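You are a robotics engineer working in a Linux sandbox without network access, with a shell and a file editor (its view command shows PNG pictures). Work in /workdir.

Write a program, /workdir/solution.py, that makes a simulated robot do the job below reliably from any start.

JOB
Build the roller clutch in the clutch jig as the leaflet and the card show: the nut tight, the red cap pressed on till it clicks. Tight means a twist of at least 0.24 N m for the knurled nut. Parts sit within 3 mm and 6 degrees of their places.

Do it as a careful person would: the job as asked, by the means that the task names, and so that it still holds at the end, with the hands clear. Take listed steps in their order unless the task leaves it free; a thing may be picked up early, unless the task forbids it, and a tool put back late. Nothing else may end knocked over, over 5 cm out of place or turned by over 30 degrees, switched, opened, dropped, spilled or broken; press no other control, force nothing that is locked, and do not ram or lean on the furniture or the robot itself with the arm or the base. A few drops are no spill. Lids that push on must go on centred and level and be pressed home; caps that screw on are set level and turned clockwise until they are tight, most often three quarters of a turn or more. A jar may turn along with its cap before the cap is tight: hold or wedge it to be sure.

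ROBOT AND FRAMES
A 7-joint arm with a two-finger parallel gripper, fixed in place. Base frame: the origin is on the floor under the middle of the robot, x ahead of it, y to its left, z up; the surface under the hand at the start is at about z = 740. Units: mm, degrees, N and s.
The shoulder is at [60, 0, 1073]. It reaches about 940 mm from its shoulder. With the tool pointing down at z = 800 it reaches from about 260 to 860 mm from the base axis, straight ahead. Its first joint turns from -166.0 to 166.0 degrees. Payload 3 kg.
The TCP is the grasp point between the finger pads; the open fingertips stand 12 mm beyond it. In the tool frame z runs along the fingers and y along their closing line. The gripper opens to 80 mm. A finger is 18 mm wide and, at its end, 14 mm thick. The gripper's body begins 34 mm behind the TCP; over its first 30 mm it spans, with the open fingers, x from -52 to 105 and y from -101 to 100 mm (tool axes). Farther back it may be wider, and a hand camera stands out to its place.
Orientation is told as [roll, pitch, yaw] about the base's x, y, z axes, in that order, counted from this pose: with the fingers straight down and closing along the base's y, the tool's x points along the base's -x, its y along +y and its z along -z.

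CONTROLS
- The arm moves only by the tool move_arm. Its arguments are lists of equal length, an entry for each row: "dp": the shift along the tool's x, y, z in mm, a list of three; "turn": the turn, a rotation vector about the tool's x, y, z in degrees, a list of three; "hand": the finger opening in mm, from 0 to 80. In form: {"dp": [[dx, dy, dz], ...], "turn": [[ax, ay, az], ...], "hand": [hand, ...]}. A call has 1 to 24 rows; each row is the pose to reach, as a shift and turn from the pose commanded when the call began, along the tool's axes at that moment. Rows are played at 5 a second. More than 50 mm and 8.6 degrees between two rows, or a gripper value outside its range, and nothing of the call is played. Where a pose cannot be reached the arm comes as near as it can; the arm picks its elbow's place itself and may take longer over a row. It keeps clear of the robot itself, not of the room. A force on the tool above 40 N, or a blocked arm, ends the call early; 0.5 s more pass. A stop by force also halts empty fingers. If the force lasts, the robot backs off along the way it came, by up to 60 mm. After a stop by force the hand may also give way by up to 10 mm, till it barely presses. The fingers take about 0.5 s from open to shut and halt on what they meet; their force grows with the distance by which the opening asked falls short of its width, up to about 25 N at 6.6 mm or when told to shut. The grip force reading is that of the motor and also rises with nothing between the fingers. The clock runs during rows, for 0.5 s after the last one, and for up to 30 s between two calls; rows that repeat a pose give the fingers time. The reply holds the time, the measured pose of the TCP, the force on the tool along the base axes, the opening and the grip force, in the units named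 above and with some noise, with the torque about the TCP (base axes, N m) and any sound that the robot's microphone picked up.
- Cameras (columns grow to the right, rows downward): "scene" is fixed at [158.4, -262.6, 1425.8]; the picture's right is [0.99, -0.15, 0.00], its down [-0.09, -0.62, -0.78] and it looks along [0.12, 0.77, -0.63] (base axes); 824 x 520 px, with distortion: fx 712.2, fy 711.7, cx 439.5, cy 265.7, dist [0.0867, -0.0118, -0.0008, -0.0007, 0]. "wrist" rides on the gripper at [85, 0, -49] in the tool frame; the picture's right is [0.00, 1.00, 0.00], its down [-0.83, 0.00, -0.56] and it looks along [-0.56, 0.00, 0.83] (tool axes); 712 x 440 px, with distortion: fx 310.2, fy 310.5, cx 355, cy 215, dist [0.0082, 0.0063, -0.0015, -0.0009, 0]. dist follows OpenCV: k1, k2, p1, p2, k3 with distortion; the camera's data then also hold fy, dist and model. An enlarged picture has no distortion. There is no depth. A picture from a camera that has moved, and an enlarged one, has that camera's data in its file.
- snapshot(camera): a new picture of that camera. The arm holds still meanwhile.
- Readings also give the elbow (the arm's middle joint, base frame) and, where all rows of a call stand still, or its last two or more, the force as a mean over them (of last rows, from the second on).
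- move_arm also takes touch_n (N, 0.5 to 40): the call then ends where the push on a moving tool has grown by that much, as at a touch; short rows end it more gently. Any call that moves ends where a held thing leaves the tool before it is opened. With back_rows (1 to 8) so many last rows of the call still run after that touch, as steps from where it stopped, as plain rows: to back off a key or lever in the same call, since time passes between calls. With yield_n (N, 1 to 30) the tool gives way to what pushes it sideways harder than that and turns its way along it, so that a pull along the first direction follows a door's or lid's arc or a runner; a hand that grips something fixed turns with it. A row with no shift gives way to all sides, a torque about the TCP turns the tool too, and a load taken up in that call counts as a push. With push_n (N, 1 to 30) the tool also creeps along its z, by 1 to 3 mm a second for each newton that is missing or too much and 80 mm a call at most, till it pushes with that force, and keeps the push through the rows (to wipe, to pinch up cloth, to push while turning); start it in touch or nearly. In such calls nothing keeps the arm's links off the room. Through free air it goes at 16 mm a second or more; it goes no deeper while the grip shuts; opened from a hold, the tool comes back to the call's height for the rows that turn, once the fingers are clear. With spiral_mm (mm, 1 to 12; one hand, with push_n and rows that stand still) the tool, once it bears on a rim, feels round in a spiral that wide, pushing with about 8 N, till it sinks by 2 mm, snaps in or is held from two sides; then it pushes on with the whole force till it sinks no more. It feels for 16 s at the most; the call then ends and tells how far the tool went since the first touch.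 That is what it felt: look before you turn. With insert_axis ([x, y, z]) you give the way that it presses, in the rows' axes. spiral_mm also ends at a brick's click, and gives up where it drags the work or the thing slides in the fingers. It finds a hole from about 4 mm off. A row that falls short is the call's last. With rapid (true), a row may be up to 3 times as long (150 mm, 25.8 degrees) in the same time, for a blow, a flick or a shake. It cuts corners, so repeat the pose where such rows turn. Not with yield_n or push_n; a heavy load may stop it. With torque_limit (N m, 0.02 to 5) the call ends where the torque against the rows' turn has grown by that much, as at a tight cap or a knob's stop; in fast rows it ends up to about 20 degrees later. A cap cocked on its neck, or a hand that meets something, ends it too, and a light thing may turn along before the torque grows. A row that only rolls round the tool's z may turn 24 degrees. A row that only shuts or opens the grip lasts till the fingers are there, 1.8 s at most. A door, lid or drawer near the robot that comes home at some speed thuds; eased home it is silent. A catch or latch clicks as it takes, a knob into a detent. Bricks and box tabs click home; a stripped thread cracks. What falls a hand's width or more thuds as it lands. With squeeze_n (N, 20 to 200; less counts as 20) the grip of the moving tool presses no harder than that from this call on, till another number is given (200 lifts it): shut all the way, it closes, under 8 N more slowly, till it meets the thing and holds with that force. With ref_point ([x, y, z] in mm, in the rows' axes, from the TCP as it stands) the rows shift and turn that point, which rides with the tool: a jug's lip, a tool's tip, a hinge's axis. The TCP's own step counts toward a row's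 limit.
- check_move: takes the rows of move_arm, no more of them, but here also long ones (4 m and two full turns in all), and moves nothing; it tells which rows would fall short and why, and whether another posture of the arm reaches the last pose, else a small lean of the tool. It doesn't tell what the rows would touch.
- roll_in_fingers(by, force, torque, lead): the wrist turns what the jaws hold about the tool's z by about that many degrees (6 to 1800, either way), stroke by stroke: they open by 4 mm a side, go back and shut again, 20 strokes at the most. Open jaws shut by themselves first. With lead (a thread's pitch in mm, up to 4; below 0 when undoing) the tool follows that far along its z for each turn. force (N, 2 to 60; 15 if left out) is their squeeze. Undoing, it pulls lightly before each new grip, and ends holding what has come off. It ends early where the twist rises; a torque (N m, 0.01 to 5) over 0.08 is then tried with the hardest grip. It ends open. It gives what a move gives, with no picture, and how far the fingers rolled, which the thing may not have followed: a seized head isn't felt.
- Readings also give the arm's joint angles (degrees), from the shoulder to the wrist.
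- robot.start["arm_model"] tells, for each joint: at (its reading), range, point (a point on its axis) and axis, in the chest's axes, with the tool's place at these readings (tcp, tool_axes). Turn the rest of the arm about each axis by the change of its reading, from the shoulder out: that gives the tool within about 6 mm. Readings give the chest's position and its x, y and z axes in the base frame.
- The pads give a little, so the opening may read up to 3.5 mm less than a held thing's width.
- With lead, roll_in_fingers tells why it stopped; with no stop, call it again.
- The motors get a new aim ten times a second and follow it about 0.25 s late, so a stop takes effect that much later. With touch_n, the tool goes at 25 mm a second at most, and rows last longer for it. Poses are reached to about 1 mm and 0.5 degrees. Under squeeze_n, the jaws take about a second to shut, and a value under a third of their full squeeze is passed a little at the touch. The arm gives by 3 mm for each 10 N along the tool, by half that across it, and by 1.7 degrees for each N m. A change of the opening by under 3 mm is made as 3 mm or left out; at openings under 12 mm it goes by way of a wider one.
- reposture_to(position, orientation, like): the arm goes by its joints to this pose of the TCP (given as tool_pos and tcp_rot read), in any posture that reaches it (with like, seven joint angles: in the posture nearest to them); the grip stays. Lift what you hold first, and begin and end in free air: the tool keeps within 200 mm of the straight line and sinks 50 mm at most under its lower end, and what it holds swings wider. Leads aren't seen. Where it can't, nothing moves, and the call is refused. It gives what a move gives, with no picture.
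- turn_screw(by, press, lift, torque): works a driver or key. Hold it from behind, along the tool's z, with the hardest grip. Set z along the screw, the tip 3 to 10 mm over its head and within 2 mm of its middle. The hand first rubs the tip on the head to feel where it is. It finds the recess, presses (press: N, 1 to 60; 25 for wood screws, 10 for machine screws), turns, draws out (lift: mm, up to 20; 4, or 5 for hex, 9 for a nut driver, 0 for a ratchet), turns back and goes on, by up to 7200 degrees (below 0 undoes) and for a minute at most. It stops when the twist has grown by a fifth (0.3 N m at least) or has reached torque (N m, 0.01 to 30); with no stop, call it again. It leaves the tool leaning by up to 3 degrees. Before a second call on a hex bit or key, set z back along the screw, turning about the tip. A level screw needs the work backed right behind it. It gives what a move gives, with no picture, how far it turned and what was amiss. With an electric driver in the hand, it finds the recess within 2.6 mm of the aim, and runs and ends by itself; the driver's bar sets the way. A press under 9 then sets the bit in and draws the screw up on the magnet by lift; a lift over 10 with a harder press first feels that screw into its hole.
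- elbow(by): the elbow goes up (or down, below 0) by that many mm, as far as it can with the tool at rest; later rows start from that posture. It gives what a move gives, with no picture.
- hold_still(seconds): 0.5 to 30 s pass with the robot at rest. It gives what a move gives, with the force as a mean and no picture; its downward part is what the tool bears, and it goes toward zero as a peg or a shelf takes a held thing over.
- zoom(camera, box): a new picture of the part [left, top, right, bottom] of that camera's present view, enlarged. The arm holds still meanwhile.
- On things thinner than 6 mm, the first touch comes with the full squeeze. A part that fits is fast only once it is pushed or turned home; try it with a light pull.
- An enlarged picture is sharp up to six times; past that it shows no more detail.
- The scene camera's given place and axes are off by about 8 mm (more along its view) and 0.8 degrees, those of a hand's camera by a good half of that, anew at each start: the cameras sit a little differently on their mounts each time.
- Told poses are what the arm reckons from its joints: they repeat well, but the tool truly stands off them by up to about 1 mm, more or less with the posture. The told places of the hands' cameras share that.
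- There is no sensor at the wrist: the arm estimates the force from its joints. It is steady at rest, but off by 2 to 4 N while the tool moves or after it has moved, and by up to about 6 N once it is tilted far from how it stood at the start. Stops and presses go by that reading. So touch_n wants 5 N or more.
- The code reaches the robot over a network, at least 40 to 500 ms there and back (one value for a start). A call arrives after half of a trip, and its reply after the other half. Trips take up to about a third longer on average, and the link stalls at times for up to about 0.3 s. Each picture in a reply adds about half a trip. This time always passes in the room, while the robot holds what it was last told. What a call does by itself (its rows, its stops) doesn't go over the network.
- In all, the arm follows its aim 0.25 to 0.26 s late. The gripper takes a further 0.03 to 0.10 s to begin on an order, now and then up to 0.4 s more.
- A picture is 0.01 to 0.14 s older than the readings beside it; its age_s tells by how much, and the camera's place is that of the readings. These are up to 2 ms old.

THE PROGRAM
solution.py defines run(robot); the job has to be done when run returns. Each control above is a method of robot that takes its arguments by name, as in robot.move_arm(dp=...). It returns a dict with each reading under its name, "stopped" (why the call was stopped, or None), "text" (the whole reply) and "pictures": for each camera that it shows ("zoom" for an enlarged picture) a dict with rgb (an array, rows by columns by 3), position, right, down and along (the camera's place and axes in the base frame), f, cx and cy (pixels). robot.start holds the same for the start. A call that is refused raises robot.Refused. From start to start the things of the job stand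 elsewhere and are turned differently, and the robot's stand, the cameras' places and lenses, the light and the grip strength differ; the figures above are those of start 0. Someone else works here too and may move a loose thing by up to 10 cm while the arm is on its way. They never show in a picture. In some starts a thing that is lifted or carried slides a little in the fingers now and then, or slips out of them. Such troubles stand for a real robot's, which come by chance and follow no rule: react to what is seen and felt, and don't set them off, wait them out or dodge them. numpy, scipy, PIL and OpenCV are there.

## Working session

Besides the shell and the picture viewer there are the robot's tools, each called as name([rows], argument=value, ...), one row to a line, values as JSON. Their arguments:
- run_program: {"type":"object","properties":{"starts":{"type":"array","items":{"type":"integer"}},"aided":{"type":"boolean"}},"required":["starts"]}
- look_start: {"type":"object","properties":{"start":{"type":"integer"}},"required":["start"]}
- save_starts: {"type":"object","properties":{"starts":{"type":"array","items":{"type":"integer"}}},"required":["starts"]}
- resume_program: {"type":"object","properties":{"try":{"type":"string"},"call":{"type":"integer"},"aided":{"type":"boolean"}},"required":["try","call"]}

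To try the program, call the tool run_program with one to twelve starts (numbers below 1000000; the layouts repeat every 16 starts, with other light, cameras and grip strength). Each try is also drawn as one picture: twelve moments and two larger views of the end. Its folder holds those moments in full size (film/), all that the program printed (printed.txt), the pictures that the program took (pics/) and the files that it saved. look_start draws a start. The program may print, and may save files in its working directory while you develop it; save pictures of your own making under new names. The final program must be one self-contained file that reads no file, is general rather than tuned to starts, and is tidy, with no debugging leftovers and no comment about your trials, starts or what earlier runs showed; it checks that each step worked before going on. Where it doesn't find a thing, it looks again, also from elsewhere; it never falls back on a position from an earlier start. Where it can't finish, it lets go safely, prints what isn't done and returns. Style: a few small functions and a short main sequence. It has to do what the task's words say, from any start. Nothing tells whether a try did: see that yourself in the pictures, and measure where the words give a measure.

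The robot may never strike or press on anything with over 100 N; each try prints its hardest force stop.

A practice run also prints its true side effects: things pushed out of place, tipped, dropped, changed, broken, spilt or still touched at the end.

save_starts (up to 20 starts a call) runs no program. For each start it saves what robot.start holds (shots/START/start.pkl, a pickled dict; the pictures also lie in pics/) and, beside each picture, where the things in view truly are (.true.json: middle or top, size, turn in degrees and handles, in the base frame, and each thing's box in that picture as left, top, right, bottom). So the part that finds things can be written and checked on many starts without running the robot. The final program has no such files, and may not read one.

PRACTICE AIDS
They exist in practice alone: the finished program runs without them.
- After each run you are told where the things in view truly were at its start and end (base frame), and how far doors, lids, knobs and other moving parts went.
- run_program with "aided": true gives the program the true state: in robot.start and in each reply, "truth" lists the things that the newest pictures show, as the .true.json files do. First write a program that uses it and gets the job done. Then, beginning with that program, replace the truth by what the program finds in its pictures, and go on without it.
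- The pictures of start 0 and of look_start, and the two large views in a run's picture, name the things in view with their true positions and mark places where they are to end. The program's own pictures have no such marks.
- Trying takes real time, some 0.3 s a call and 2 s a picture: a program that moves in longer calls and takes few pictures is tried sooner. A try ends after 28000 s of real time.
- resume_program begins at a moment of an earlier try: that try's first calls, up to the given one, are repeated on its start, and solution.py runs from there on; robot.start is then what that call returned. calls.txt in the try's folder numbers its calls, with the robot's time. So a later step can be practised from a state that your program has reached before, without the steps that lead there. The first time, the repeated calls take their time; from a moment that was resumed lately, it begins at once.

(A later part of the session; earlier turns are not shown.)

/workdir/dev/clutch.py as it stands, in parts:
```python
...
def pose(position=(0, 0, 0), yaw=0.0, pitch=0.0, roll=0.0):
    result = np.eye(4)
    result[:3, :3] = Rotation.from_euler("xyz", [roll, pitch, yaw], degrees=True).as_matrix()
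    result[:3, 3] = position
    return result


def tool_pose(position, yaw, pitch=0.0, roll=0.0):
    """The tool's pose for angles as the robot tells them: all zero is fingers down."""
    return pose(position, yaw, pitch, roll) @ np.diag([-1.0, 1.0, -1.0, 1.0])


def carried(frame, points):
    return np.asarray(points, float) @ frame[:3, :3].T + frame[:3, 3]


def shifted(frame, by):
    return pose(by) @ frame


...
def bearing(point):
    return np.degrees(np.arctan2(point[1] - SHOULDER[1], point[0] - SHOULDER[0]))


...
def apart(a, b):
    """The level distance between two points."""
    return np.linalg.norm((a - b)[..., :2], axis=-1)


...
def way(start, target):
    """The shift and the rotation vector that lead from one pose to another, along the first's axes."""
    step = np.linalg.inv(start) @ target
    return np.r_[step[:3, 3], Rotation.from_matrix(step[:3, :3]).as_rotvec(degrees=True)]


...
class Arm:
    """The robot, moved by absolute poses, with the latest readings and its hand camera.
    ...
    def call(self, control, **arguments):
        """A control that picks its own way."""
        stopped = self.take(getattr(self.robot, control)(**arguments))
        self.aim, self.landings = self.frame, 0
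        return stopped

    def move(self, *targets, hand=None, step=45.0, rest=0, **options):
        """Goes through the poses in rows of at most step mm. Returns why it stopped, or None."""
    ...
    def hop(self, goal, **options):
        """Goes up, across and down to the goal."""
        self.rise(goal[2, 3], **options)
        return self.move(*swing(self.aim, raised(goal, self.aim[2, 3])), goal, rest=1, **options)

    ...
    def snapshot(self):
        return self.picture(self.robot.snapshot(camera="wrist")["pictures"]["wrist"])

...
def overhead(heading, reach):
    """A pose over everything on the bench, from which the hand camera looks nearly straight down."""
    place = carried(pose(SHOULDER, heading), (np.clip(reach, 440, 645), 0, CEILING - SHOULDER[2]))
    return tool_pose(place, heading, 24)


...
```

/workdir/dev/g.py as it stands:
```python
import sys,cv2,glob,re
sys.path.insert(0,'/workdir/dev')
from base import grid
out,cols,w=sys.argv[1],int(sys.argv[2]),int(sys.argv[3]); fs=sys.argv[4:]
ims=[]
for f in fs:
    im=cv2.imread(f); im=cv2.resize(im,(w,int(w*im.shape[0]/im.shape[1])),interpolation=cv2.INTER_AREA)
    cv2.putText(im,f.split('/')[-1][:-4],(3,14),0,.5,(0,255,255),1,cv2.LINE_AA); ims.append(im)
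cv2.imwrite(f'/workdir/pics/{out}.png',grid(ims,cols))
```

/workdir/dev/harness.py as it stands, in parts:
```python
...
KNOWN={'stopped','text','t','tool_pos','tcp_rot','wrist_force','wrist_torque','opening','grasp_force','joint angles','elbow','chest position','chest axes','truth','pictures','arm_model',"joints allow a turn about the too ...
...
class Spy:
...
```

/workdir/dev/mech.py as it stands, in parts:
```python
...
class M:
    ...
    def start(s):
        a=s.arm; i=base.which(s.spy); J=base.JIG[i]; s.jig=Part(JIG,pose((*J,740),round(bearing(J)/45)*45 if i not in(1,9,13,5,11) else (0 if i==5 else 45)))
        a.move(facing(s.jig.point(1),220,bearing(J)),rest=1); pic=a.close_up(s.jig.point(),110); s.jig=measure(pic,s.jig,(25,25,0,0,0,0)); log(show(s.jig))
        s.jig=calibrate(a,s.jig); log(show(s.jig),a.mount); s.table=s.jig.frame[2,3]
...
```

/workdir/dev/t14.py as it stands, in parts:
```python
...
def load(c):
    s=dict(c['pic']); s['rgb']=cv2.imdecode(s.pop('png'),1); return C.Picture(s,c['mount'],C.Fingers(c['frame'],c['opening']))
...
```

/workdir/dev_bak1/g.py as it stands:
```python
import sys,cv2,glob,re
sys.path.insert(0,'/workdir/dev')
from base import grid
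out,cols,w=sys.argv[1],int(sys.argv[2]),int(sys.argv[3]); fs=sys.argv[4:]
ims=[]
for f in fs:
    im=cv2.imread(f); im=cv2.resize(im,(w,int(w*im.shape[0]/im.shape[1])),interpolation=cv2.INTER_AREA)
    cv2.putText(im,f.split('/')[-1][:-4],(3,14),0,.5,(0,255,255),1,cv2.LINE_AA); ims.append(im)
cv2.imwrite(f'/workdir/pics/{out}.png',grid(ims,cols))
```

run_program(starts=[89], aided=true)

```text
start 89: the program ran to its end; ended at 10 s after 5 calls; force stops 0; side effects: none; picture: runs/044_start89/film.png
truly, at the start (base frame, mm): clutch shaft middle [29.0, 557.0, 780.0], turned 165.0 degrees; bronze bush middle [158.0, 496.0, 744.0], turned 58.0 degrees; clutch drum middle [94.0, 829.0, 755.0], turned 132.0 degrees; cam star middle [131.0, 711.0, 750.0], turned 46.0 degrees; rubber spring middle [424.0, 337.0, 750.0], turned 114.0 degrees; steel roller middle [157.0, 427.0, 750.0], turned -35.0 degrees; rubber spring middle [359.0, 615.0, 750.0], turned -130.0 degrees; steel roller middle [328.0, 484.0, 750.0], turned -46.0 degrees; rubber spring middle [433.0, 515.0, 750.0], turned -92.0 degrees; steel roller middle [290.0, 660.0, 750.0], turned 86.0 degrees; rubber spring middle [245.0, 514.0, 750.0], turned 180.0 degrees; steel roller middle [359.0, 546.0, 750.0], turned -22.0 degrees; clutch cover middle [232.0, 784.0, 746.0], turned -134.0 degrees; knurled nut middle [305.0, 397.0, 745.0], turned 109.0 degrees; thread cap middle [332.0, 578.0, 747.0], turned 158.0 degrees
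truly, at the end (base frame, mm): clutch shaft middle [29.0, 557.0, 780.0], turned 165.0 degrees; bronze bush middle [158.0, 496.0, 744.0], turned 58.0 degrees; clutch drum middle [94.0, 829.0, 755.0], turned 132.0 degrees; cam star middle [131.0, 711.0, 750.0], turned 46.0 degrees; rubber spring middle [424.0, 337.0, 750.0], turned 114.0 degrees; steel roller middle [157.0, 427.0, 750.0], turned -35.0 degrees; rubber spring middle [359.0, 615.0, 750.0], turned -130.0 degrees; steel roller middle [328.0, 484.0, 750.0], turned -46.0 degrees; rubber spring middle [433.0, 515.0, 750.0], turned -92.0 degrees; steel roller middle [290.0, 660.0, 750.0], turned 86.0 degrees; rubber spring middle [245.0, 514.0, 750.0], turned 180.0 degrees; steel roller middle [359.0, 546.0, 750.0], turned -22.0 degrees; clutch cover middle [232.0, 784.0, 746.0], turned -134.0 degrees; knurled nut middle [305.0, 397.0, 745.0], turned 109.0 degrees; thread cap middle [332.0, 578.0, 747.0], turned 158.0 degrees
hop 6.9 [20.8, -55.0, 70.1, 107.2, 35.5, 114.7, -39.8] [-194.9, -14.1, 1277.1] [-167.4, 376.8, 1149.5] None {}
elbow 8.1 [20.8, -55.0, 70.1, 107.2, 35.5, 114.7, -39.8] [-194.9, -14.1, 1277.1] [-167.4, 376.7, 1149.5] None {'out of reach, approached as far as the arm can': 'row 1'}
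elbow 9.3 [20.8, -55.0, 70.1, 107.2, 35.5, 114.7, -39.8] [-194.9, -14.1, 1277.1] [-167.4, 376.7, 1149.5] None {'out of reach, approached as far as the arm can': 'row 1'}
refused it found no way there; nothing moved
```

save_starts(starts=[1000,1001,1002,1003,1004,1005,1006,1007,1008,1009,1010,1011,1012,1013,1014,1015,1016,1017,1018,1019])

```text
shots/1000: start.pkl, pics/000_scene.true.json, pics/000_wrist.true.json
shots/1001: start.pkl, pics/000_scene.true.json, pics/000_wrist.true.json
shots/1002: start.pkl, pics/000_scene.true.json, pics/000_wrist.true.json
shots/1003: start.pkl, pics/000_scene.true.json, pics/000_wrist.true.json
shots/1004: start.pkl, pics/000_scene.true.json, pics/000_wrist.true.json
shots/1005: start.pkl, pics/000_scene.true.json, pics/000_wrist.true.json
shots/1006: start.pkl, pics/000_scene.true.json, pics/000_wrist.true.json
shots/1007: start.pkl, pics/000_scene.true.json, pics/000_wrist.true.json
shots/1008: start.pkl, pics/000_scene.true.json, pics/000_wrist.true.json
shots/1009: start.pkl, pics/000_scene.true.json, pics/000_wrist.true.json
shots/1010: start.pkl, pics/000_scene.true.json, pics/000_wrist.true.json
shots/1011: start.pkl, pics/000_scene.true.json, pics/000_wrist.true.json
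shots/1012: start.pkl, pics/000_scene.true.json, pics/000_wrist.true.json
shots/1013: start.pkl, pics/000_scene.true.json, pics/000_wrist.true.json
shots/1014: start.pkl, pics/000_scene.true.json, pics/000_wrist.true.json
shots/1015: start.pkl, pics/000_scene.true.json, pics/000_wrist.true.json
shots/1016: start.pkl, pics/000_scene.true.json, pics/000_wrist.true.json
shots/1017: start.pkl, pics/000_scene.true.json, pics/000_wrist.true.json
shots/1018: start.pkl, pics/000_scene.true.json, pics/000_wrist.true.json
shots/1019: start.pkl, pics/000_scene.true.json, pics/000_wrist.true.json
```

```bash
cd /workdir; python3 - <<'E'
import pickle,glob,numpy as np,json
for f in sorted(glob.glob('shots/*/start.pkl'),key=lambda f:int(f.split('/')[1])):
    s=pickle.load(open(f,'rb')); p=np.array(s['tool_pos']); n=int(f.split('/')[1])
    if n>=1000: print(n,n%16,round(np.degrees(np.arctan2(p[1],p[0]-60))),round(np.hypot(p[0]-60,p[1])),int(p[2]),np.round(s['joint angles']).astype(int).tolist(),np.round(s['pictures']['scene']['position']).tolist())
E
cat > solution.py <<'E'
import sys; sys.path.insert(0,'/workdir/dev')
from harness import *
import clutch as C
def run(robot):
    spy=Spy(robot); arm=C.Arm(spy)
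    def P(w): print(w,arm.reply['t'],np.round(arm.reply['joint angles']).astype(int).tolist(),arm.reply['elbow'],arm.reply['tool_pos'],arm.reply['stopped'])
    h=C.bearing(arm.aim[:3,3]); arm.hop(C.shifted(C.overhead(h,0),C.UP*40)); P('hop')
    home=np.array([h,0,0,150,0,30,0.])
    for k in (0.25,0.33,0.5,1):
        q=np.array(arm.reply['joint angles']); like=q+k*(home-q)
        try: arm.call('reposture_to',position=arm.reply['tool_pos'],orientation=arm.reply['tcp_rot'],like=like.tolist()); P('rep')
        except robot.Refused as e: print('refused',k,e)
    for d in (15,30,45,60):
        g=C.shifted(C.overhead(h-d,0),C.UP*40)
        try: arm.call('reposture_to',position=g[:3,3].tolist(),orientation=[0,24,float(h-d)],like=[float(h-d),0,0,150,0,30,0]); P('rep2'); break
        except robot.Refused as e: print('refused',d,e)
E
```

```text
1000 8 1 488 1080 [1, -10, 0, 129, 0, 62, 1] [-58.0, 654.0, 1478.0]
1001 9 52 481 1019 [52, -8, 0, 136, 0, 52, 52] [-475.0, 757.0, 1601.0]
1002 10 99 476 1006 [38, -15, 60, 137, 16, 52, 87] [432.0, -77.0, 1590.0]
1003 11 49 444 1073 [47, -18, 1, 138, 0, 60, 48] [-602.0, 566.0, 1383.0]
1004 12 67 533 1054 [66, -2, 2, 123, 0, 59, 68] [-462.0, 769.0, 1521.0]
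1005 13 96 539 1062 [92, -1, 4, 121, 0, 60, 96] [371.0, -164.0, 1364.0]
1006 14 58 525 1073 [57, -4, 0, 123, 0, 61, 58] [414.0, -334.0, 1368.0]
1007 15 38 456 1044 [38, -14, 0, 138, 0, 56, 38] [263.0, -280.0, 1371.0]
1008 0 51 520 1043 [51, -3, 0, 126, 0, 57, 51] [200.0, -296.0, 1376.0]
1009 1 42 469 997 [42, -8, 0, 140, 0, 48, 42] [-486.0, 627.0, 1531.0]
1010 2 -32 363 1009 [-14, -30, -18, 157, -12, 52, -23] [824.0, 570.0, 1072.0]
1011 3 78 389 1039 [76, -26, 2, 150, 1, 56, 77] [606.0, -122.0, 1494.0]
1012 4 -34 448 1017 [21, -22, -53, 141, -22, 55, -17] [3.0, 841.0, 1378.0]
1013 5 34 435 1000 [33, -14, 1, 145, 0, 48, 34] [54.0, -491.0, 1304.0]
1014 6 69 468 1013 [69, -9, 0, 138, 0, 51, 69] [-497.0, 782.0, 1061.0]
1015 7 19 486 1001 [18, -5, 0, 136, 0, 50, 18] [235.0, -456.0, 1579.0]
1016 8 -4 474 1008 [5, -8, -9, 138, -2, 50, -3] [136.0, 624.0, 1616.0]
1017 9 84 376 1022 [76, -27, 7, 154, 4, 53, 80] [-520.0, 792.0, 1546.0]
1018 10 45 486 1060 [44, -10, 0, 132, 0, 58, 44] [-357.0, 488.0, 1572.0]
1019 11 77 528 1039 [76, -1, 1, 125, 0, 56, 77] [418.0, -247.0, 1413.0]
```

run_program(starts=[89], aided=true)

```text
start 89: the program ran to its end; ended at 11 s after 10 calls; force stops 0; side effects: none; picture: runs/046_start89/film.png
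truly, at the start (base frame, mm): clutch shaft middle [29.0, 557.0, 780.0], turned 165.0 degrees; bronze bush middle [158.0, 496.0, 744.0], turned 58.0 degrees; clutch drum middle [94.0, 829.0, 755.0], turned 132.0 degrees; cam star middle [131.0, 711.0, 750.0], turned 46.0 degrees; rubber spring middle [424.0, 337.0, 750.0], turned 114.0 degrees; steel roller middle [157.0, 427.0, 750.0], turned -35.0 degrees; rubber spring middle [359.0, 615.0, 750.0], turned -130.0 degrees; steel roller middle [328.0, 484.0, 750.0], turned -46.0 degrees; rubber spring middle [433.0, 515.0, 750.0], turned -92.0 degrees; steel roller middle [290.0, 660.0, 750.0], turned 86.0 degrees; rubber spring middle [245.0, 514.0, 750.0], turned 180.0 degrees; steel roller middle [359.0, 546.0, 750.0], turned -22.0 degrees; clutch cover middle [232.0, 784.0, 746.0], turned -134.0 degrees; knurled nut middle [305.0, 397.0, 745.0], turned 109.0 degrees; thread cap middle [332.0, 578.0, 747.0], turned 158.0 degrees
truly, at the end (base frame, mm): clutch shaft middle [29.0, 557.0, 780.0], turned 165.0 degrees; bronze bush middle [158.0, 496.0, 744.0], turned 58.0 degrees; clutch drum middle [94.0, 829.0, 755.0], turned 132.0 degrees; cam star middle [131.0, 711.0, 750.0], turned 46.0 degrees; rubber spring middle [424.0, 337.0, 750.0], turned 114.0 degrees; steel roller middle [157.0, 427.0, 750.0], turned -35.0 degrees; rubber spring middle [359.0, 615.0, 750.0], turned -130.0 degrees; steel roller middle [328.0, 484.0, 750.0], turned -46.0 degrees; rubber spring middle [433.0, 515.0, 750.0], turned -92.0 degrees; steel roller middle [290.0, 660.0, 750.0], turned 86.0 degrees; rubber spring middle [245.0, 514.0, 750.0], turned 180.0 degrees; steel roller middle [359.0, 546.0, 750.0], turned -22.0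 degrees; clutch cover middle [232.0, 784.0, 746.0], turned -134.0 degrees; knurled nut middle [305.0, 397.0, 745.0], turned 109.0 degrees; thread cap middle [332.0, 578.0, 747.0], turned 158.0 degrees
hop 6.9 [21, -55, 70, 107, 36, 115, -40] [-194.9, -14.1, 1277.1] [-167.4, 376.8, 1149.5] None
refused 0.25 it found no way there; nothing moved
refused 0.33 it found no way there; nothing moved
refused 0.5 it found no way there; nothing moved
refused 1 it found no way there; nothing moved
refused 15 it found no way there; nothing moved
refused 30 it found no way there; nothing moved
refused 45 it found no way there; nothing moved
refused 60 it found no way there; nothing moved
```

```bash
cd /workdir; cat > solution.py <<'E'
import sys; sys.path.insert(0,'/workdir/dev')
from harness import *
import clutch as C
def run(robot):
    spy=Spy(robot); arm=C.Arm(spy)
    def P(w): print(w,arm.reply['t'],np.round(arm.reply['joint angles']).astype(int).tolist(),arm.reply['elbow'],arm.reply['tool_pos'],arm.reply['stopped'])
    h=C.bearing(arm.aim[:3,3])
    for d in (0,15,30,45,60):
        g=C.shifted(C.overhead(h-d,0),C.UP*40)
        try: arm.call('reposture_to',position=g[:3,3].tolist(),orientation=[0,24,float(h-d)],like=[float(h-d),0,0,150,0,30,0]); P('rep2'); break
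        except robot.Refused as e: print('refused',d,e)
    robot.snapshot(camera='scene')
E
python3 - <<'E'
import glob,json,numpy as np
# which scene cameras look toward the robot
for f in glob.glob('/workdir/shots/1*/pics/000_scene.json'):
    d=json.load(open(f)); p=np.array([0,0,1250.])-d['position']; z=p@d['along']
    u=d['f']*(p@d['right'])/z+d['cx']; v=d['f']*(p@d['down'])/z+d['cy']
    print(f.split('/')[3],round(z),round(u),round(v),end=' | ')
E
```

```text
1009 587 1088 25 | 1019 377 -198 129 | 1000 522 1036 77 | 1016 557 1030 90 | 1006 414 -131 45 | 1005 260 -318 149 | 1002 394 -228 353 | 1008 300 -66 145 | 1012 601 1095 -15 | 11 388 -223 236 | 13 542 1280 146 | 14 348 50 362 | 1015 471 -144 212 | 1004 642 1159 25 | 1003 606 1071 12 | 1001 664 1154 63 | 1013 424 233 244 | 1018 465 1207 214 | 1010 815 877 -37 | 1011 410 -282 124 | 10 377 -276 222 | 15 309 -44 247 | 1007 318 -95 115 | 12 751 1029 -42 | 1017 701 1110 21 | 1 484 1121 633 | 1014 629 1144 -113 | 
```

run_program(starts=[89], aided=true)

```text
start 89: the program ran to its end; ended at 3 s after 6 calls; force stops 0; side effects: none; picture: runs/047_start89/film.png
truly, at the start (base frame, mm): clutch shaft middle [29.0, 557.0, 780.0], turned 165.0 degrees; bronze bush middle [158.0, 496.0, 744.0], turned 58.0 degrees; clutch drum middle [94.0, 829.0, 755.0], turned 132.0 degrees; cam star middle [131.0, 711.0, 750.0], turned 46.0 degrees; rubber spring middle [424.0, 337.0, 750.0], turned 114.0 degrees; steel roller middle [157.0, 427.0, 750.0], turned -35.0 degrees; rubber spring middle [359.0, 615.0, 750.0], turned -130.0 degrees; steel roller middle [328.0, 484.0, 750.0], turned -46.0 degrees; rubber spring middle [433.0, 515.0, 750.0], turned -92.0 degrees; steel roller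 middle [290.0, 660.0, 750.0], turned 86.0 degrees; rubber spring middle [245.0, 514.0, 750.0], turned 180.0 degrees; steel roller middle [359.0, 546.0, 750.0], turned -22.0 degrees; clutch cover middle [232.0, 784.0, 746.0], turned -134.0 degrees; knurled nut middle [305.0, 397.0, 745.0], turned 109.0 degrees; thread cap middle [332.0, 578.0, 747.0], turned 158.0 degrees
truly, at the end (base frame, mm): clutch shaft middle [29.0, 557.0, 780.0], turned 165.0 degrees; bronze bush middle [158.0, 496.0, 744.0], turned 58.0 degrees; clutch drum middle [94.0, 829.0, 755.0], turned 132.0 degrees; cam star middle [131.0, 711.0, 750.0], turned 46.0 degrees; rubber spring middle [424.0, 337.0, 750.0], turned 114.0 degrees; steel roller middle [157.0, 427.0, 750.0], turned -35.0 degrees; rubber spring middle [359.0, 615.0, 750.0], turned -130.0 degrees; steel roller middle [328.0, 484.0, 750.0], turned -46.0 degrees; rubber spring middle [433.0, 515.0, 750.0], turned -92.0 degrees; steel roller middle [290.0, 660.0, 750.0], turned 86.0 degrees; rubber spring middle [245.0, 514.0, 750.0], turned 180.0 degrees; steel roller middle [359.0, 546.0, 750.0], turned -22.0 degrees; clutch cover middle [232.0, 784.0, 746.0], turned -134.0 degrees; knurled nut middle [305.0, 397.0, 745.0], turned 109.0 degrees; thread cap middle [332.0, 578.0, 747.0], turned 158.0 degrees
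refused 0 it found no way there; nothing moved
refused 15 it found no way there; nothing moved
refused 30 it found no way there; nothing moved
refused 45 it found no way there; nothing moved
refused 60 it found no way there; nothing moved
```

```bash
cd /workdir; python3 dev/g.py a 2 620 shots/1013/pics/000_scene.png shots/1010/pics/000_scene.png shots/14/pics/000_scene.png runs/047_start89/pics/000_scene.png; grep -h REFUSED runs/047_start89/log.txt | head -2 | cut -c1-300
```

```text
  #1 REFUSED reposture_to {'position': [-167.68208529213797, 376.5114447623387, 1150.0], 'orientation': [0, 24, 121.16197913160418], 'like': [121.16197913160418, 0, 0, 150, 0, 30, 0]} it found no way there; nothing moved
  #2 REFUSED reposture_to {'position': [-62.475673763467526, 422.6105882916147, 1150.0], 'orientation': [0, 24, 106.16197913160418], 'like': [106.16197913160418, 0, 0, 150, 0, 30, 0]} it found no way there; nothing moved
```

View /workdir/pics/a.png

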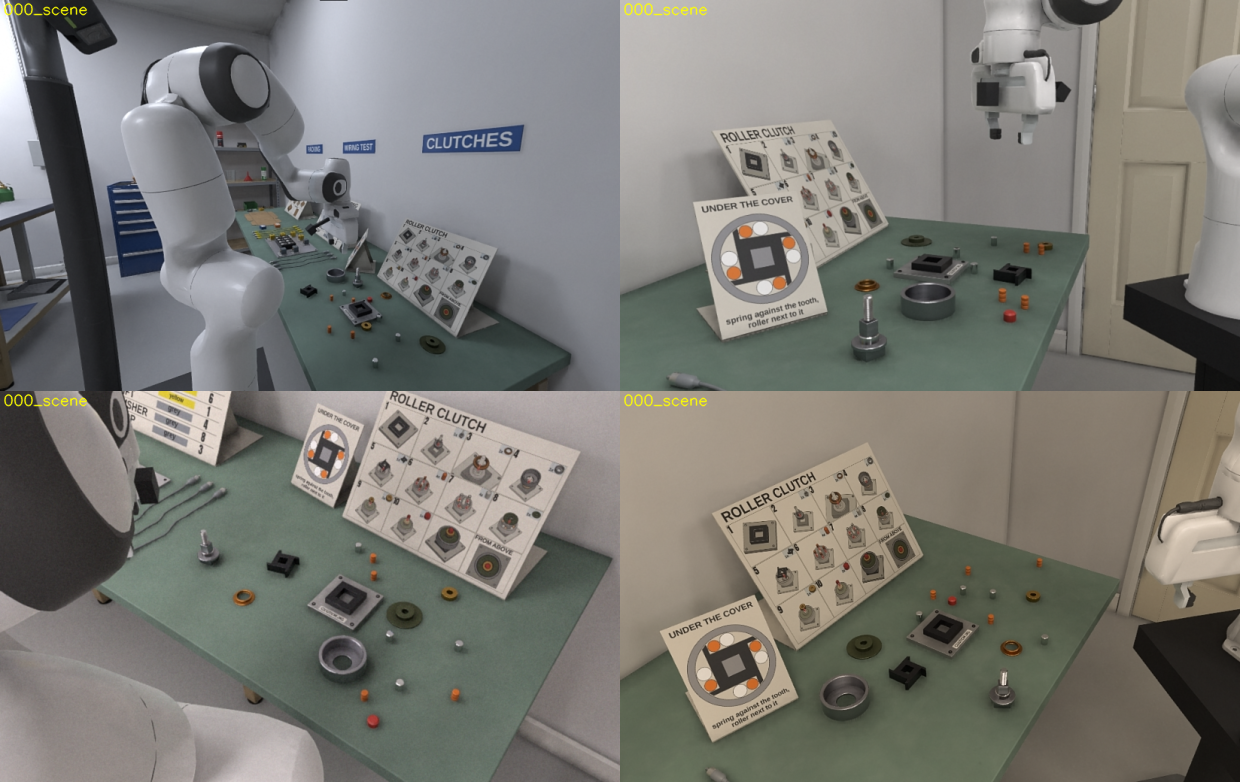

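```bash
cd /workdir; cat > solution.py <<'E'
import sys; sys.path.insert(0,'/workdir/dev')
from harness import *
import clutch as C
def run(robot):
    spy=Spy(robot); arm=C.Arm(spy)
    def P(w): print(w,arm.reply['t'],np.round(arm.reply['joint angles']).astype(int).tolist(),arm.reply['elbow'],arm.reply['tool_pos'],arm.reply['stopped'])
    def rep(h,k=1):
        q=np.array(arm.reply['joint angles']); like=q+k*(np.array([h,0,0,150,0,30,0.])-q)
        try: arm.call('reposture_to',position=arm.reply['tool_pos'],orientation=arm.reply['tcp_rot'],like=like.tolist()); P(f'rep{k}')
        except robot.Refused as e: print('refused',k,e)
    P('start'); h=robot.start['joint angles'][0]; rep(h,0)
    print(arm.hop(C.overhead(h,560))); P('hop')
    for k in (0,1,0.3,1): rep(h,k)
    print(arm.hop(C.shifted(C.overhead(h,0),C.UP*40))); P('hop'); rep(h)
E
```

```text
(no output)
```

run_program(starts=[89,1002], aided=true)

```text
start 89: the program ran to its end; ended at 10 s after 10 calls; force stops 0; side effects: none; picture: runs/048_start89/film.png
truly, at the start (base frame, mm): clutch shaft middle [29.0, 557.0, 780.0], turned 165.0 degrees; bronze bush middle [158.0, 496.0, 744.0], turned 58.0 degrees; clutch drum middle [94.0, 829.0, 755.0], turned 132.0 degrees; cam star middle [131.0, 711.0, 750.0], turned 46.0 degrees; rubber spring middle [424.0, 337.0, 750.0], turned 114.0 degrees; steel roller middle [157.0, 427.0, 750.0], turned -35.0 degrees; rubber spring middle [359.0, 615.0, 750.0], turned -130.0 degrees; steel roller middle [328.0, 484.0, 750.0], turned -46.0 degrees; rubber spring middle [433.0, 515.0, 750.0], turned -92.0 degrees; steel roller middle [290.0, 660.0, 750.0], turned 86.0 degrees; rubber spring middle [245.0, 514.0, 750.0],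 turned 180.0 degrees; steel roller middle [359.0, 546.0, 750.0], turned -22.0 degrees; clutch cover middle [232.0, 784.0, 746.0], turned -134.0 degrees; knurled nut middle [305.0, 397.0, 745.0], turned 109.0 degrees; thread cap middle [332.0, 578.0, 747.0], turned 158.0 degrees
truly, at the end (base frame, mm): clutch shaft middle [29.0, 557.0, 780.0], turned 165.0 degrees; bronze bush middle [158.0, 496.0, 744.0], turned 58.0 degrees; clutch drum middle [94.0, 829.0, 755.0], turned 132.0 degrees; cam star middle [131.0, 711.0, 750.0], turned 46.0 degrees; rubber spring middle [424.0, 337.0, 750.0], turned 114.0 degrees; steel roller middle [157.0, 427.0, 750.0], turned -35.0 degrees; rubber spring middle [359.0, 615.0, 750.0], turned -130.0 degrees; steel roller middle [328.0, 484.0, 750.0], turned -46.0 degrees; rubber spring middle [433.0, 515.0, 750.0], turned -92.0 degrees; steel roller middle [290.0, 660.0, 750.0], turned 86.0 degrees; rubber spring middle [245.0, 514.0, 750.0], turned 180.0 degrees; steel roller middle [359.0, 546.0, 750.0], turned -22.0 degrees; clutch cover middle [232.0, 784.0, 746.0], turned -134.0 degrees; knurled nut middle [305.0, 397.0, 745.0], turned 109.0 degrees; thread cap middle [332.0, 578.0, 747.0], turned 158.0 degrees
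start 0.0 [56, -43, 56, 136, 35, 74, 92] [-98.1, -110.0, 1337.0] [-160.6, 364.8, 1092.6] None
rep0 1.0 [56, -43, 56, 136, 35, 74, 92] [-98.1, -110.0, 1337.0] [-160.7, 364.8, 1092.6] None
out of reach
hop 4.8 [20, -78, 56, 134, 60, 106, 51] [-244.0, -40.0, 1186.1] [-82.2, 379.3, 1110.4] None
refused 0 it found no way there; nothing moved
refused 1 it found no way there; nothing moved
refused 0.3 it found no way there; nothing moved
refused 1 it found no way there; nothing moved
out of reach
hop 9.2 [9, -88, 50, 128, 64, 121, 46] [-259.1, 15.0, 1140.0] [-82.3, 378.9, 1149.3] None
refused 1 it found no way there; nothing moved

start 1002: the program ran to its end; ended at 14 s after 10 calls; force stops 0; side effects: none; picture: runs/048_start1002/film.png
truly, at the start (base frame, mm): clutch shaft middle [234.0, 563.0, 780.0], turned 50.0 degrees; bronze bush middle [87.0, 471.0, 744.0], turned -4.0 degrees; clutch drum middle [238.0, 768.0, 755.0], turned 31.0 degrees; cam star middle [97.0, 583.0, 750.0], turned -146.0 degrees; rubber spring middle [503.0, 567.0, 750.0], turned 156.0 degrees; steel roller middle [493.0, 402.0, 750.0], turned -93.0 degrees; rubber spring middle [452.0, 520.0, 750.0], turned -127.0 degrees; steel roller middle [403.0, 479.0, 750.0], turned -159.0 degrees; rubber spring middle [146.0, 526.0, 750.0], turned -15.0 degrees; steel roller middle [283.0, 371.0, 750.0], turned 45.0 degrees; rubber spring middle [531.0, 330.0, 750.0], turned 169.0 degrees; steel roller middle [429.0, 419.0, 750.0], turned 127.0 degrees; clutch cover middle [220.0, 414.0, 746.0], turned -93.0 degrees; knurled nut middle [450.0, 305.0, 745.0], turned -19.0 degrees; thread cap middle [570.0, 450.0, 747.0], turned -29.0 degrees; grey plug middle [-120.0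, 712.0, 747.0], turned -45.0 degrees
truly, at the end (base frame, mm): clutch shaft middle [234.0, 563.0, 780.0], turned 50.0 degrees; bronze bush middle [87.0, 471.0, 744.0], turned -4.0 degrees; clutch drum middle [238.0, 768.0, 755.0], turned 31.0 degrees; cam star middle [97.0, 583.0, 750.0], turned -146.0 degrees; rubber spring middle [503.0, 567.0, 750.0], turned 156.0 degrees; steel roller middle [493.0, 402.0, 750.0], turned -93.0 degrees; rubber spring middle [452.0, 520.0, 750.0], turned -127.0 degrees; steel roller middle [403.0, 479.0, 750.0], turned -159.0 degrees; rubber spring middle [146.0, 526.0, 750.0], turned -15.0 degrees; steel roller middle [283.0, 371.0, 750.0], turned 45.0 degrees; rubber spring middle [531.0, 330.0, 750.0], turned 169.0 degrees; steel roller middle [429.0, 419.0, 750.0], turned 127.0 degrees; clutch cover middle [220.0, 414.0, 746.0], turned -93.0 degrees; knurled nut middle [450.0, 305.0, 745.0], turned -19.0 degrees; thread cap middle [570.0, 450.0, 747.0], turned -29.0 degrees
start 0.0 [38, -15, 60, 137, 16, 52, 87] [-14.9, 30.9, 1388.7] [-12.9, 470.7, 1006.4] None
rep0 0.8 [38, -15, 60, 137, 16, 52, 87] [-14.9, 30.9, 1388.7] [-13.0, 470.7, 1006.4] None
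None
hop 6.2 [25, 18, 15, 87, -3, 100, 3] [206.0, 93.0, 1350.1] [500.6, 345.7, 1109.3] None
rep0 7.0 [25, 18, 15, 87, -3, 100, 3] [206.0, 93.0, 1350.1] [500.6, 345.8, 1109.4] None
rep1 8.3 [37, 17, 1, 88, 0, 100, 0] [196.0, 104.9, 1351.0] [500.4, 345.5, 1109.2] None
rep0.3 9.1 [37, 17, 1, 88, 0, 100, 0] [196.0, 104.9, 1351.0] [500.3, 345.7, 1109.0] None
rep1 9.9 [37, 17, 1, 88, 0, 100, 0] [196.0, 104.9, 1351.0] [500.3, 345.6, 1109.0] None
None
hop 13.3 [36, -6, 2, 110, 0, 99, 0] [101.0, 33.0, 1394.9] [406.4, 271.8, 1150.6] None
rep1 14.2 [36, -5, 2, 110, 0, 99, 0] [101.0, 33.0, 1394.9] [406.5, 271.8, 1150.6] None
```

```bash
cd /workdir; cat > solution.py <<'E'
import sys; sys.path.insert(0,'/workdir/dev')
from harness import *
import clutch as C
def run(robot):
    spy=Spy(robot); arm=C.Arm(spy)
    def P(w): print(w,arm.reply['t'],np.round(arm.reply['joint angles']).astype(int).tolist(),arm.reply['elbow'],arm.reply['tool_pos'],arm.reply['stopped'],{k:v for k,v in arm.reply.items() if k not in KNOWN})
    def rep(h,k=1):
        q=np.array(arm.reply['joint angles']); like=q+k*(np.array([h,0,0,150,0,30,0.])-q)
        try: arm.call('reposture_to',position=arm.reply['tool_pos'],orientation=arm.reply['tcp_rot'],like=like.tolist()); P(f'rep{k}')
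        except robot.Refused as e: print('refused',k,e)
    h=C.bearing(arm.aim[:3,3])
    arm.call('elbow',by=300); P('elbow'); arm.call('elbow',by=30); P('elbow')
    for k in (1,0.3,.3,1): rep(h,k)
    print(arm.hop(C.overhead(h,560))); P('hop')
    print(arm.hop(C.overhead(h-70,560))); P('hop')
E
```

```text
(no output)
```

run_program(starts=[89], aided=true)

```text
start 89: the program ran to its end; ended at 17 s after 9 calls; force stops 0; side effects: none; picture: runs/049_start89/film.png
truly, at the start (base frame, mm): clutch shaft middle [29.0, 557.0, 780.0], turned 165.0 degrees; bronze bush middle [158.0, 496.0, 744.0], turned 58.0 degrees; clutch drum middle [94.0, 829.0, 755.0], turned 132.0 degrees; cam star middle [131.0, 711.0, 750.0], turned 46.0 degrees; rubber spring middle [424.0, 337.0, 750.0], turned 114.0 degrees; steel roller middle [157.0, 427.0, 750.0], turned -35.0 degrees; rubber spring middle [359.0, 615.0, 750.0], turned -130.0 degrees; steel roller middle [328.0, 484.0, 750.0], turned -46.0 degrees; rubber spring middle [433.0, 515.0, 750.0], turned -92.0 degrees; steel roller middle [290.0, 660.0, 750.0], turned 86.0 degrees; rubber spring middle [245.0, 514.0, 750.0], turned 180.0 degrees; steel roller middle [359.0, 546.0, 750.0], turned -22.0 degrees; clutch cover middle [232.0, 784.0, 746.0], turned -134.0 degrees; knurled nut middle [305.0, 397.0, 745.0], turned 109.0 degrees; thread cap middle [332.0, 578.0, 747.0], turned 158.0 degrees
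truly, at the end (base frame, mm): clutch shaft middle [29.0, 557.0, 780.0], turned 165.0 degrees; bronze bush middle [158.0, 496.0, 744.0], turned 58.0 degrees; clutch drum middle [94.0, 829.0, 755.0], turned 132.0 degrees; cam star middle [131.0, 711.0, 750.0], turned 46.0 degrees; rubber spring middle [424.0, 337.0, 750.0], turned 114.0 degrees; steel roller middle [157.0, 427.0, 750.0], turned -35.0 degrees; rubber spring middle [359.0, 615.0, 750.0], turned -130.0 degrees; steel roller middle [328.0, 484.0, 750.0], turned -46.0 degrees; rubber spring middle [433.0, 515.0, 750.0], turned -92.0 degrees; steel roller middle [290.0, 660.0, 750.0], turned 86.0 degrees; rubber spring middle [245.0, 514.0, 750.0], turned 180.0 degrees; steel roller middle [359.0, 546.0, 750.0], turned -22.0 degrees; clutch cover middle [232.0, 784.0, 746.0], turned -134.0 degrees; knurled nut middle [305.0, 397.0, 745.0], turned 109.0 degrees; thread cap middle [332.0, 578.0, 747.0], turned 158.0 degrees
elbow 1.2 [61, -38, 52, 137, 31, 72, 95] [-73.0, -104.1, 1352.0] [-160.6, 364.9, 1092.7] None {'out of reach, approached as far as the arm can': 'row 1'}
elbow 2.5 [64, -36, 50, 137, 29, 70, 97] [-59.9, -100.9, 1358.8] [-160.6, 364.8, 1092.6] None {'out of reach, approached as far as the arm can': 'row 1'}
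rep1 4.4 [40, -63, 62, 134, 52, 89, 79] [-190.1, -112.1, 1251.9] [-160.7, 365.1, 1092.9] None {}
rep0.3 5.5 [40, -63, 62, 134, 51, 89, 79] [-188.9, -111.9, 1252.1] [-160.6, 364.9, 1093.0] None {}
rep0.3 6.7 [40, -63, 62, 134, 51, 89, 79] [-188.9, -111.9, 1252.1] [-160.6, 364.9, 1093.0] None {}
rep1 7.9 [41, -61, 61, 134, 50, 88, 80] [-182.9, -112.9, 1260.2] [-160.6, 365.1, 1092.9] None {}
out of reach
hop 13.9 [0, -63, 80, 89, 53, 120, -27] [-214.9, 84.0, 1227.9] [-223.2, 469.3, 1110.3] None {'out of reach, approached as far as the arm can': "row 15 (row 15: the arm would meet the robot's body; short by 4.0 mm and 4.0 degrees)"}
out of reach
hop 16.8 [-6, -74, 69, 100, 56, 126, -37] [-227.1, 106.0, 1186.9] [-115.1, 463.1, 1110.3] None {'out of reach, approached as far as the arm can': "row 3 (row 3: the arm would meet the robot's body; short by 10.0 mm and 1.0 degrees)"}
```

```bash
cd /workdir; cat > solution.py <<'E'
import sys; sys.path.insert(0,'/workdir/dev')
from harness import *
import clutch as C
def run(robot):
    spy=Spy(robot); arm=C.Arm(spy)
    def P(w): print(w,arm.reply['t'],np.round(arm.reply['joint angles']).astype(int).tolist(),np.round(arm.reply['elbow']).tolist(),np.round(arm.reply['tool_pos']).tolist(),'short' if 'out of reach' in arm.reply['text'] else '')
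    def rep(h):
        g=C.overhead(h,560)
        try: arm.call('reposture_to',position=g[:3,3].tolist(),orientation=[0,24,float(h)],like=[float(h),17,0,88,0,100,0]); P(f'rep{h:.0f}'); return True
        except robot.Refused as e: print('refused',round(h),e)
    h=C.bearing(arm.aim[:3,3])
    for d in (0,35,70):
        if rep(h-d): break
    else:
        out=C.carried(C.pose(yaw=h),(200,0,-40)); arm.move(C.shifted(arm.aim,out)); P('out')
        for d in (0,35,70):
            if rep(h-d): break
    arm.hop(C.overhead(h,560)); P('hop')
    arm.hop(C.overhead(h-35,560)); P('hop')
    arm.hop(C.overhead(h-70,560)); P('hop')
    arm.hop(C.overhead(100,440)); P('hop')
    arm.hop(C.overhead(30,440)); P('hop')
    arm.hop(C.overhead(100,440)); P('hop')
    arm.hop(C.overhead(30,440)); P('hop')
E
```

```text
(no output)
```

run_program(starts=[89], aided=true)

```text
start 89: the program ran to its end; ended at 19 s after 15 calls; force stops 0; side effects: none; picture: runs/050_start89/film.png
truly, at the start (base frame, mm): clutch shaft middle [29.0, 557.0, 780.0], turned 165.0 degrees; bronze bush middle [158.0, 496.0, 744.0], turned 58.0 degrees; clutch drum middle [94.0, 829.0, 755.0], turned 132.0 degrees; cam star middle [131.0, 711.0, 750.0], turned 46.0 degrees; rubber spring middle [424.0, 337.0, 750.0], turned 114.0 degrees; steel roller middle [157.0, 427.0, 750.0], turned -35.0 degrees; rubber spring middle [359.0, 615.0, 750.0], turned -130.0 degrees; steel roller middle [328.0, 484.0, 750.0], turned -46.0 degrees; rubber spring middle [433.0, 515.0, 750.0], turned -92.0 degrees; steel roller middle [290.0, 660.0, 750.0], turned 86.0 degrees; rubber spring middle [245.0, 514.0, 750.0], turned 180.0 degrees; steel roller middle [359.0, 546.0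, 750.0], turned -22.0 degrees; clutch cover middle [232.0, 784.0, 746.0], turned -134.0 degrees; knurled nut middle [305.0, 397.0, 745.0], turned 109.0 degrees; thread cap middle [332.0, 578.0, 747.0], turned 158.0 degrees
truly, at the end (base frame, mm): clutch shaft middle [29.0, 557.0, 780.0], turned 165.0 degrees; bronze bush middle [158.0, 496.0, 744.0], turned 58.0 degrees; clutch drum middle [94.0, 829.0, 755.0], turned 132.0 degrees; cam star middle [131.0, 711.0, 750.0], turned 46.0 degrees; rubber spring middle [424.0, 337.0, 750.0], turned 114.0 degrees; steel roller middle [157.0, 427.0, 750.0], turned -35.0 degrees; rubber spring middle [359.0, 615.0, 750.0], turned -130.0 degrees; steel roller middle [328.0, 484.0, 750.0], turned -46.0 degrees; rubber spring middle [433.0, 515.0, 750.0], turned -92.0 degrees; steel roller middle [290.0, 660.0, 750.0], turned 86.0 degrees; rubber spring middle [245.0, 514.0, 750.0], turned 180.0 degrees; steel roller middle [359.0, 546.0, 750.0], turned -22.0 degrees; clutch cover middle [232.0, 784.0, 746.0], turned -134.0 degrees; knurled nut middle [305.0, 397.0, 745.0], turned 109.0 degrees; thread cap middle [332.0, 578.0, 747.0], turned 158.0 degrees
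refused 121 it found no way there; nothing moved
refused 86 it found no way there; nothing moved
refused 51 it found no way there; nothing moved
out 3.7 [5, -55, 92, 98, 55, 84, 89] [-206.0, 60.0, 1253.0] [-264.0, 536.0, 1052.0] 
refused 121 it found no way there; nothing moved
refused 86 it found no way there; nothing moved
refused 51 it found no way there; nothing moved
hop 10.4 [-4, -73, 72, 90, 73, 122, 4] [-227.0, 101.0, 1192.0] [-242.0, 500.0, 1110.0] short
hop 11.6 [-4, -73, 72, 90, 73, 122, 5] [-227.0, 101.0, 1192.0] [-243.0, 500.0, 1110.0] short
hop 13.0 [-5, -73, 70, 97, 69, 123, -2] [-226.0, 102.0, 1194.0] [-177.0, 494.0, 1110.0] short
hop 14.1 [-5, -73, 70, 98, 68, 123, -5] [-226.0, 101.0, 1195.0] [-168.0, 489.0, 1110.0] short
hop 15.9 [-8, -81, 61, 115, 62, 129, -18] [-232.0, 116.0, 1163.0] [-38.0, 432.0, 1110.0] short
hop 17.2 [-8, -80, 62, 114, 61, 129, -22] [-231.0, 116.0, 1166.0] [-36.0, 432.0, 1110.0] short
hop 18.4 [-8, -80, 62, 114, 61, 129, -22] [-231.0, 116.0, 1166.0] [-36.0, 432.0, 1110.0] short
```

save_starts(starts=[89,73,79,64,26,42])

```text
shots/89: start.pkl, pics/000_scene.true.json, pics/000_wrist.true.json
shots/73: start.pkl, pics/000_scene.true.json, pics/000_wrist.true.json
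shots/79: start.pkl, pics/000_scene.true.json, pics/000_wrist.true.json
shots/64: start.pkl, pics/000_scene.true.json, pics/000_wrist.true.json
shots/26: start.pkl, pics/000_scene.true.json, pics/000_wrist.true.json
shots/42: start.pkl, pics/000_scene.true.json, pics/000_wrist.true.json
```

```bash
cd /workdir; cat > dev/kin.py <<'E'
import pickle,numpy as np
from scipy.spatial.transform import Rotation as R
def model(n): return pickle.load(open(f'/workdir/shots/{n}/start.pkl','rb'))
def fk(m,q):
    T=np.eye(4); pts=[]
    for a,p,at,v in zip(m['axis'],m['point'],m['at'],q):
        pts.append((T@np.r_[p,1])[:3]+[0,0,1073]); S=np.eye(4); S[:3,:3]=R.from_rotvec(np.array(a)*(v-at),degrees=True).as_matrix(); S[:3,3]=p-S[:3,:3]@p; T=T@S
    return (T@np.r_[m['tcp'],1])[:3]+[0,0,1073],T[:3,:3]@np.array(m['tool_axes']).T,np.array(pts)
if __name__=='__main__':
    np.set_printoptions(precision=0,suppress=True,linewidth=200)
    for n in (89,73,79,64,26,42): s=model(n); print(n,np.array(s['joint angles']),np.array(s['elbow']),np.array(s['tool_pos']),np.array(s['pictures']['scene']['position']))
    m=model(89)['arm_model']
    for h in (121,86,51):
        a,b=np.array(m['at']),np.array([h,17,0,88,0,100,0])
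        print(h,[fk(m,a+(b-a)*k)[0] for k in np.linspace(0,1,5)],[fk(m,a+(b-a)*k)[2][3] for k in np.linspace(0,1,5)])
E
python3 dev/kin.py | sed 's/array//g'
```

```text
89 [ 56. -43.  56. 136.  35.  74.  92.] [ -98. -110. 1337.] [-161.  365. 1093.] [-595.  788. 1478.]
73 [ 62.  -3.  55. 124.   3.  58. 115.] [  15.   59. 1391.] [-183.  470. 1048.] [-526.  988. 1425.]
79 [ 89.  -8.  26. 126.   4.  61. 113.] [  25.   33. 1396.] [-158.  459. 1072.] [ 259. -156. 1532.]
64 [126.   8. -17. 118.   3.  54. 108.] [   7.  111. 1375.] [-136.  536. 1012.] [ -92.  357. 1738.]
26 [ 58. -15.  47. 129.  12.  62.  98.] [  -5.   10. 1393.] [ -84.  468. 1076.] [ 415.  -15. 1642.]
42 [ 83. -10.  30. 131.   6.  58. 109.] [  21.   21. 1397.] [-134.  451. 1057.] [ 560. -198. 1403.]
121 [([-161.,  365., 1092.]), ([-202.,  365., 1168.]), ([-210.,  393., 1194.]), ([-214.,  438., 1166.]), ([-226.,  476., 1107.])] [([ -98., -110., 1337.]), ([ -21.,  -71., 1381.]), ([  22.,    2., 1397.]), ([  18.,   84., 1386.]), ([ -28.,  147., 1351.])]
86 [([-161.,  365., 1092.]), ([-144.,  401., 1168.]), ([ -79.,  456., 1194.]), ([   8.,  514., 1166.]), ([  99.,  554., 1107.])] [([ -98., -110., 1337.]), ([ -31.,  -58., 1381.]), ([  24.,   14., 1397.]), ([  59.,   94., 1386.]), ([  72.,  171., 1351.])]
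51 [([-161.,  365., 1092.]), ([ -80.,  427., 1168.]), ([  65.,  477., 1194.]), ([ 240.,  484., 1166.]), ([ 410.,  432., 1107.])] [([ -98., -110., 1337.]), ([ -38.,  -43., 1381.]), ([  30.,   24., 1397.]), ([ 101.,   84., 1386.]), ([ 168.,  133., 1351.])]
```

```bash
cd /workdir; cat > solution.py <<'E'
import sys; sys.path.insert(0,'/workdir/dev')
from harness import *
import clutch as C
def run(robot):
    spy=Spy(robot); arm=C.Arm(spy); S=robot.start
    J=lambda: np.round(arm.reply['joint angles']).astype(int).tolist()
    def rep(w,pos,ori,like):
        try: arm.call('reposture_to',position=[float(v) for v in pos],orientation=[float(v) for v in ori],**({} if like is None else dict(like=[float(v) for v in like]))); print(w,J()); return True
        except robot.Refused as e: print(w,'refused',str(e)[:25])
    h=C.bearing(arm.aim[:3,3]); p=np.array(S['tool_pos'])
    at=lambda h,r,z: C.carried(C.pose(C.SHOULDER*(1,1,0),h),(r,0,z))
    for w,pos,ori,like in [('yaw40',p,[0,0,40],[h,-20,0,140,0,55,80]),('yaw40 nolike',p,[0,0,40],None),('yawh',p,[0,0,h],[h,-20,0,140,0,55,0]),
        ('out',at(h,540,1050),[0,0,h],[h,0,0,125,0,55,0]),('ahead',at(50,500,1050),[0,0,0],[50,0,0,125,0,55,50]),('ahead nolike',at(50,500,1050),[0,0,0],None),
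        ('ahead24',at(50,560,1110),[0,24,50],[50,17,0,88,0,100,0]),('ahead24 nolike',at(50,560,1110),[0,24,50],None),('0',at(0,500,1050),[0,0,0],[0,0,0,125,0,55,0])]:
        if rep(w,pos,ori,like): rep('  back',p,S['tcp_rot'],S['joint angles'])
E
```

```text
(no output)
```

run_program(starts=[89], aided=true)

```text
start 89: the program ran to its end; ended at 8 s after 10 calls; force stops 0; side effects: none; picture: runs/052_start89/film.png
truly, at the start (base frame, mm): clutch shaft middle [29.0, 557.0, 780.0], turned 165.0 degrees; bronze bush middle [158.0, 496.0, 744.0], turned 58.0 degrees; clutch drum middle [94.0, 829.0, 755.0], turned 132.0 degrees; cam star middle [131.0, 711.0, 750.0], turned 46.0 degrees; rubber spring middle [424.0, 337.0, 750.0], turned 114.0 degrees; steel roller middle [157.0, 427.0, 750.0], turned -35.0 degrees; rubber spring middle [359.0, 615.0, 750.0], turned -130.0 degrees; steel roller middle [328.0, 484.0, 750.0], turned -46.0 degrees; rubber spring middle [433.0, 515.0, 750.0], turned -92.0 degrees; steel roller middle [290.0, 660.0, 750.0], turned 86.0 degrees; rubber spring middle [245.0, 514.0, 750.0], turned 180.0 degrees; steel roller middle [359.0, 546.0, 750.0], turned -22.0 degrees; clutch cover middle [232.0, 784.0, 746.0], turned -134.0 degrees; knurled nut middle [305.0, 397.0, 745.0], turned 109.0 degrees; thread cap middle [332.0, 578.0, 747.0], turned 158.0 degrees
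truly, at the end (base frame, mm): clutch shaft middle [29.0, 557.0, 780.0], turned 165.0 degrees; bronze bush middle [158.0, 496.0, 744.0], turned 58.0 degrees; clutch drum middle [94.0, 829.0, 755.0], turned 132.0 degrees; cam star middle [131.0, 711.0, 750.0], turned 46.0 degrees; rubber spring middle [424.0, 337.0, 750.0], turned 114.0 degrees; steel roller middle [157.0, 427.0, 750.0], turned -35.0 degrees; rubber spring middle [359.0, 615.0, 750.0], turned -130.0 degrees; steel roller middle [328.0, 484.0, 750.0], turned -46.0 degrees; rubber spring middle [433.0, 515.0, 750.0], turned -92.0 degrees; steel roller middle [290.0, 660.0, 750.0], turned 86.0 degrees; rubber spring middle [245.0, 514.0, 750.0], turned 180.0 degrees; steel roller middle [359.0, 546.0, 750.0], turned -22.0 degrees; clutch cover middle [232.0, 784.0, 746.0], turned -134.0 degrees; knurled nut middle [305.0, 397.0, 745.0], turned 109.0 degrees; thread cap middle [332.0, 578.0, 747.0], turned 158.0 degrees
yaw40 refused it found no way there; no
yaw40 nolike [58, -40, 54, 137, 33, 73, 54]
  back [56, -43, 56, 136, 35, 74, 92]
yawh refused it found no way there; no
out refused it found no way there; no
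ahead refused it found no way there; no
ahead nolike refused it found no way there; no
ahead24 refused it found no way there; no
ahead24 nolike refused it found no way there; no
0 refused it found no way there; no
```

```bash
cd /workdir; cat > solution.py <<'E'
import sys; sys.path.insert(0,'/workdir/dev')
from harness import *
import clutch as C
def run(robot):
    spy=Spy(robot); arm=C.Arm(spy); S=robot.start
    J=lambda: (np.round(arm.reply['joint angles']).astype(int).tolist(),np.round(arm.reply['elbow']).tolist())
    h=C.bearing(arm.aim[:3,3]); p=np.array(S['tool_pos']); r0=C.apart(p,C.SHOULDER)
    at=lambda h,r,z,yaw=0,pitch=0: C.tool_pose(C.carried(C.pose(C.SHOULDER*(1,1,0),h),(r,0,z)),yaw,pitch)
    def chk(w,path):
        rows=np.array([C.way(arm.aim,f) for f in path]); t=spy.check_move(dp=rows[:,:3].tolist(),turn=rows[:,3:].tolist(),hand=[80]*len(rows))['text']; print(w,t[:28] if 'short' in t else 'ok',end=' | ')
    for z in (p[2],1000,930):
        for r in (r0,500):
            chk(f'z{z:.0f} r{r:.0f}',[at(h,r0,z),at(h,r,z)]+[at(a,r,z) for a in np.linspace(h,30,8)[1:]])
    print()
    for z in (1040,990,940):
        arm.move(at(h,r0,z)); print(z,J())
        g=C.overhead(h,560)
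        try: arm.call('reposture_to',position=g[:3,3].tolist(),orientation=[0,24,float(h)],like=[float(h),17,0,88,0,100,0]); print('rep',J()); break
        except robot.Refused as e: print('refused')
E
```

```text
(no output)
```

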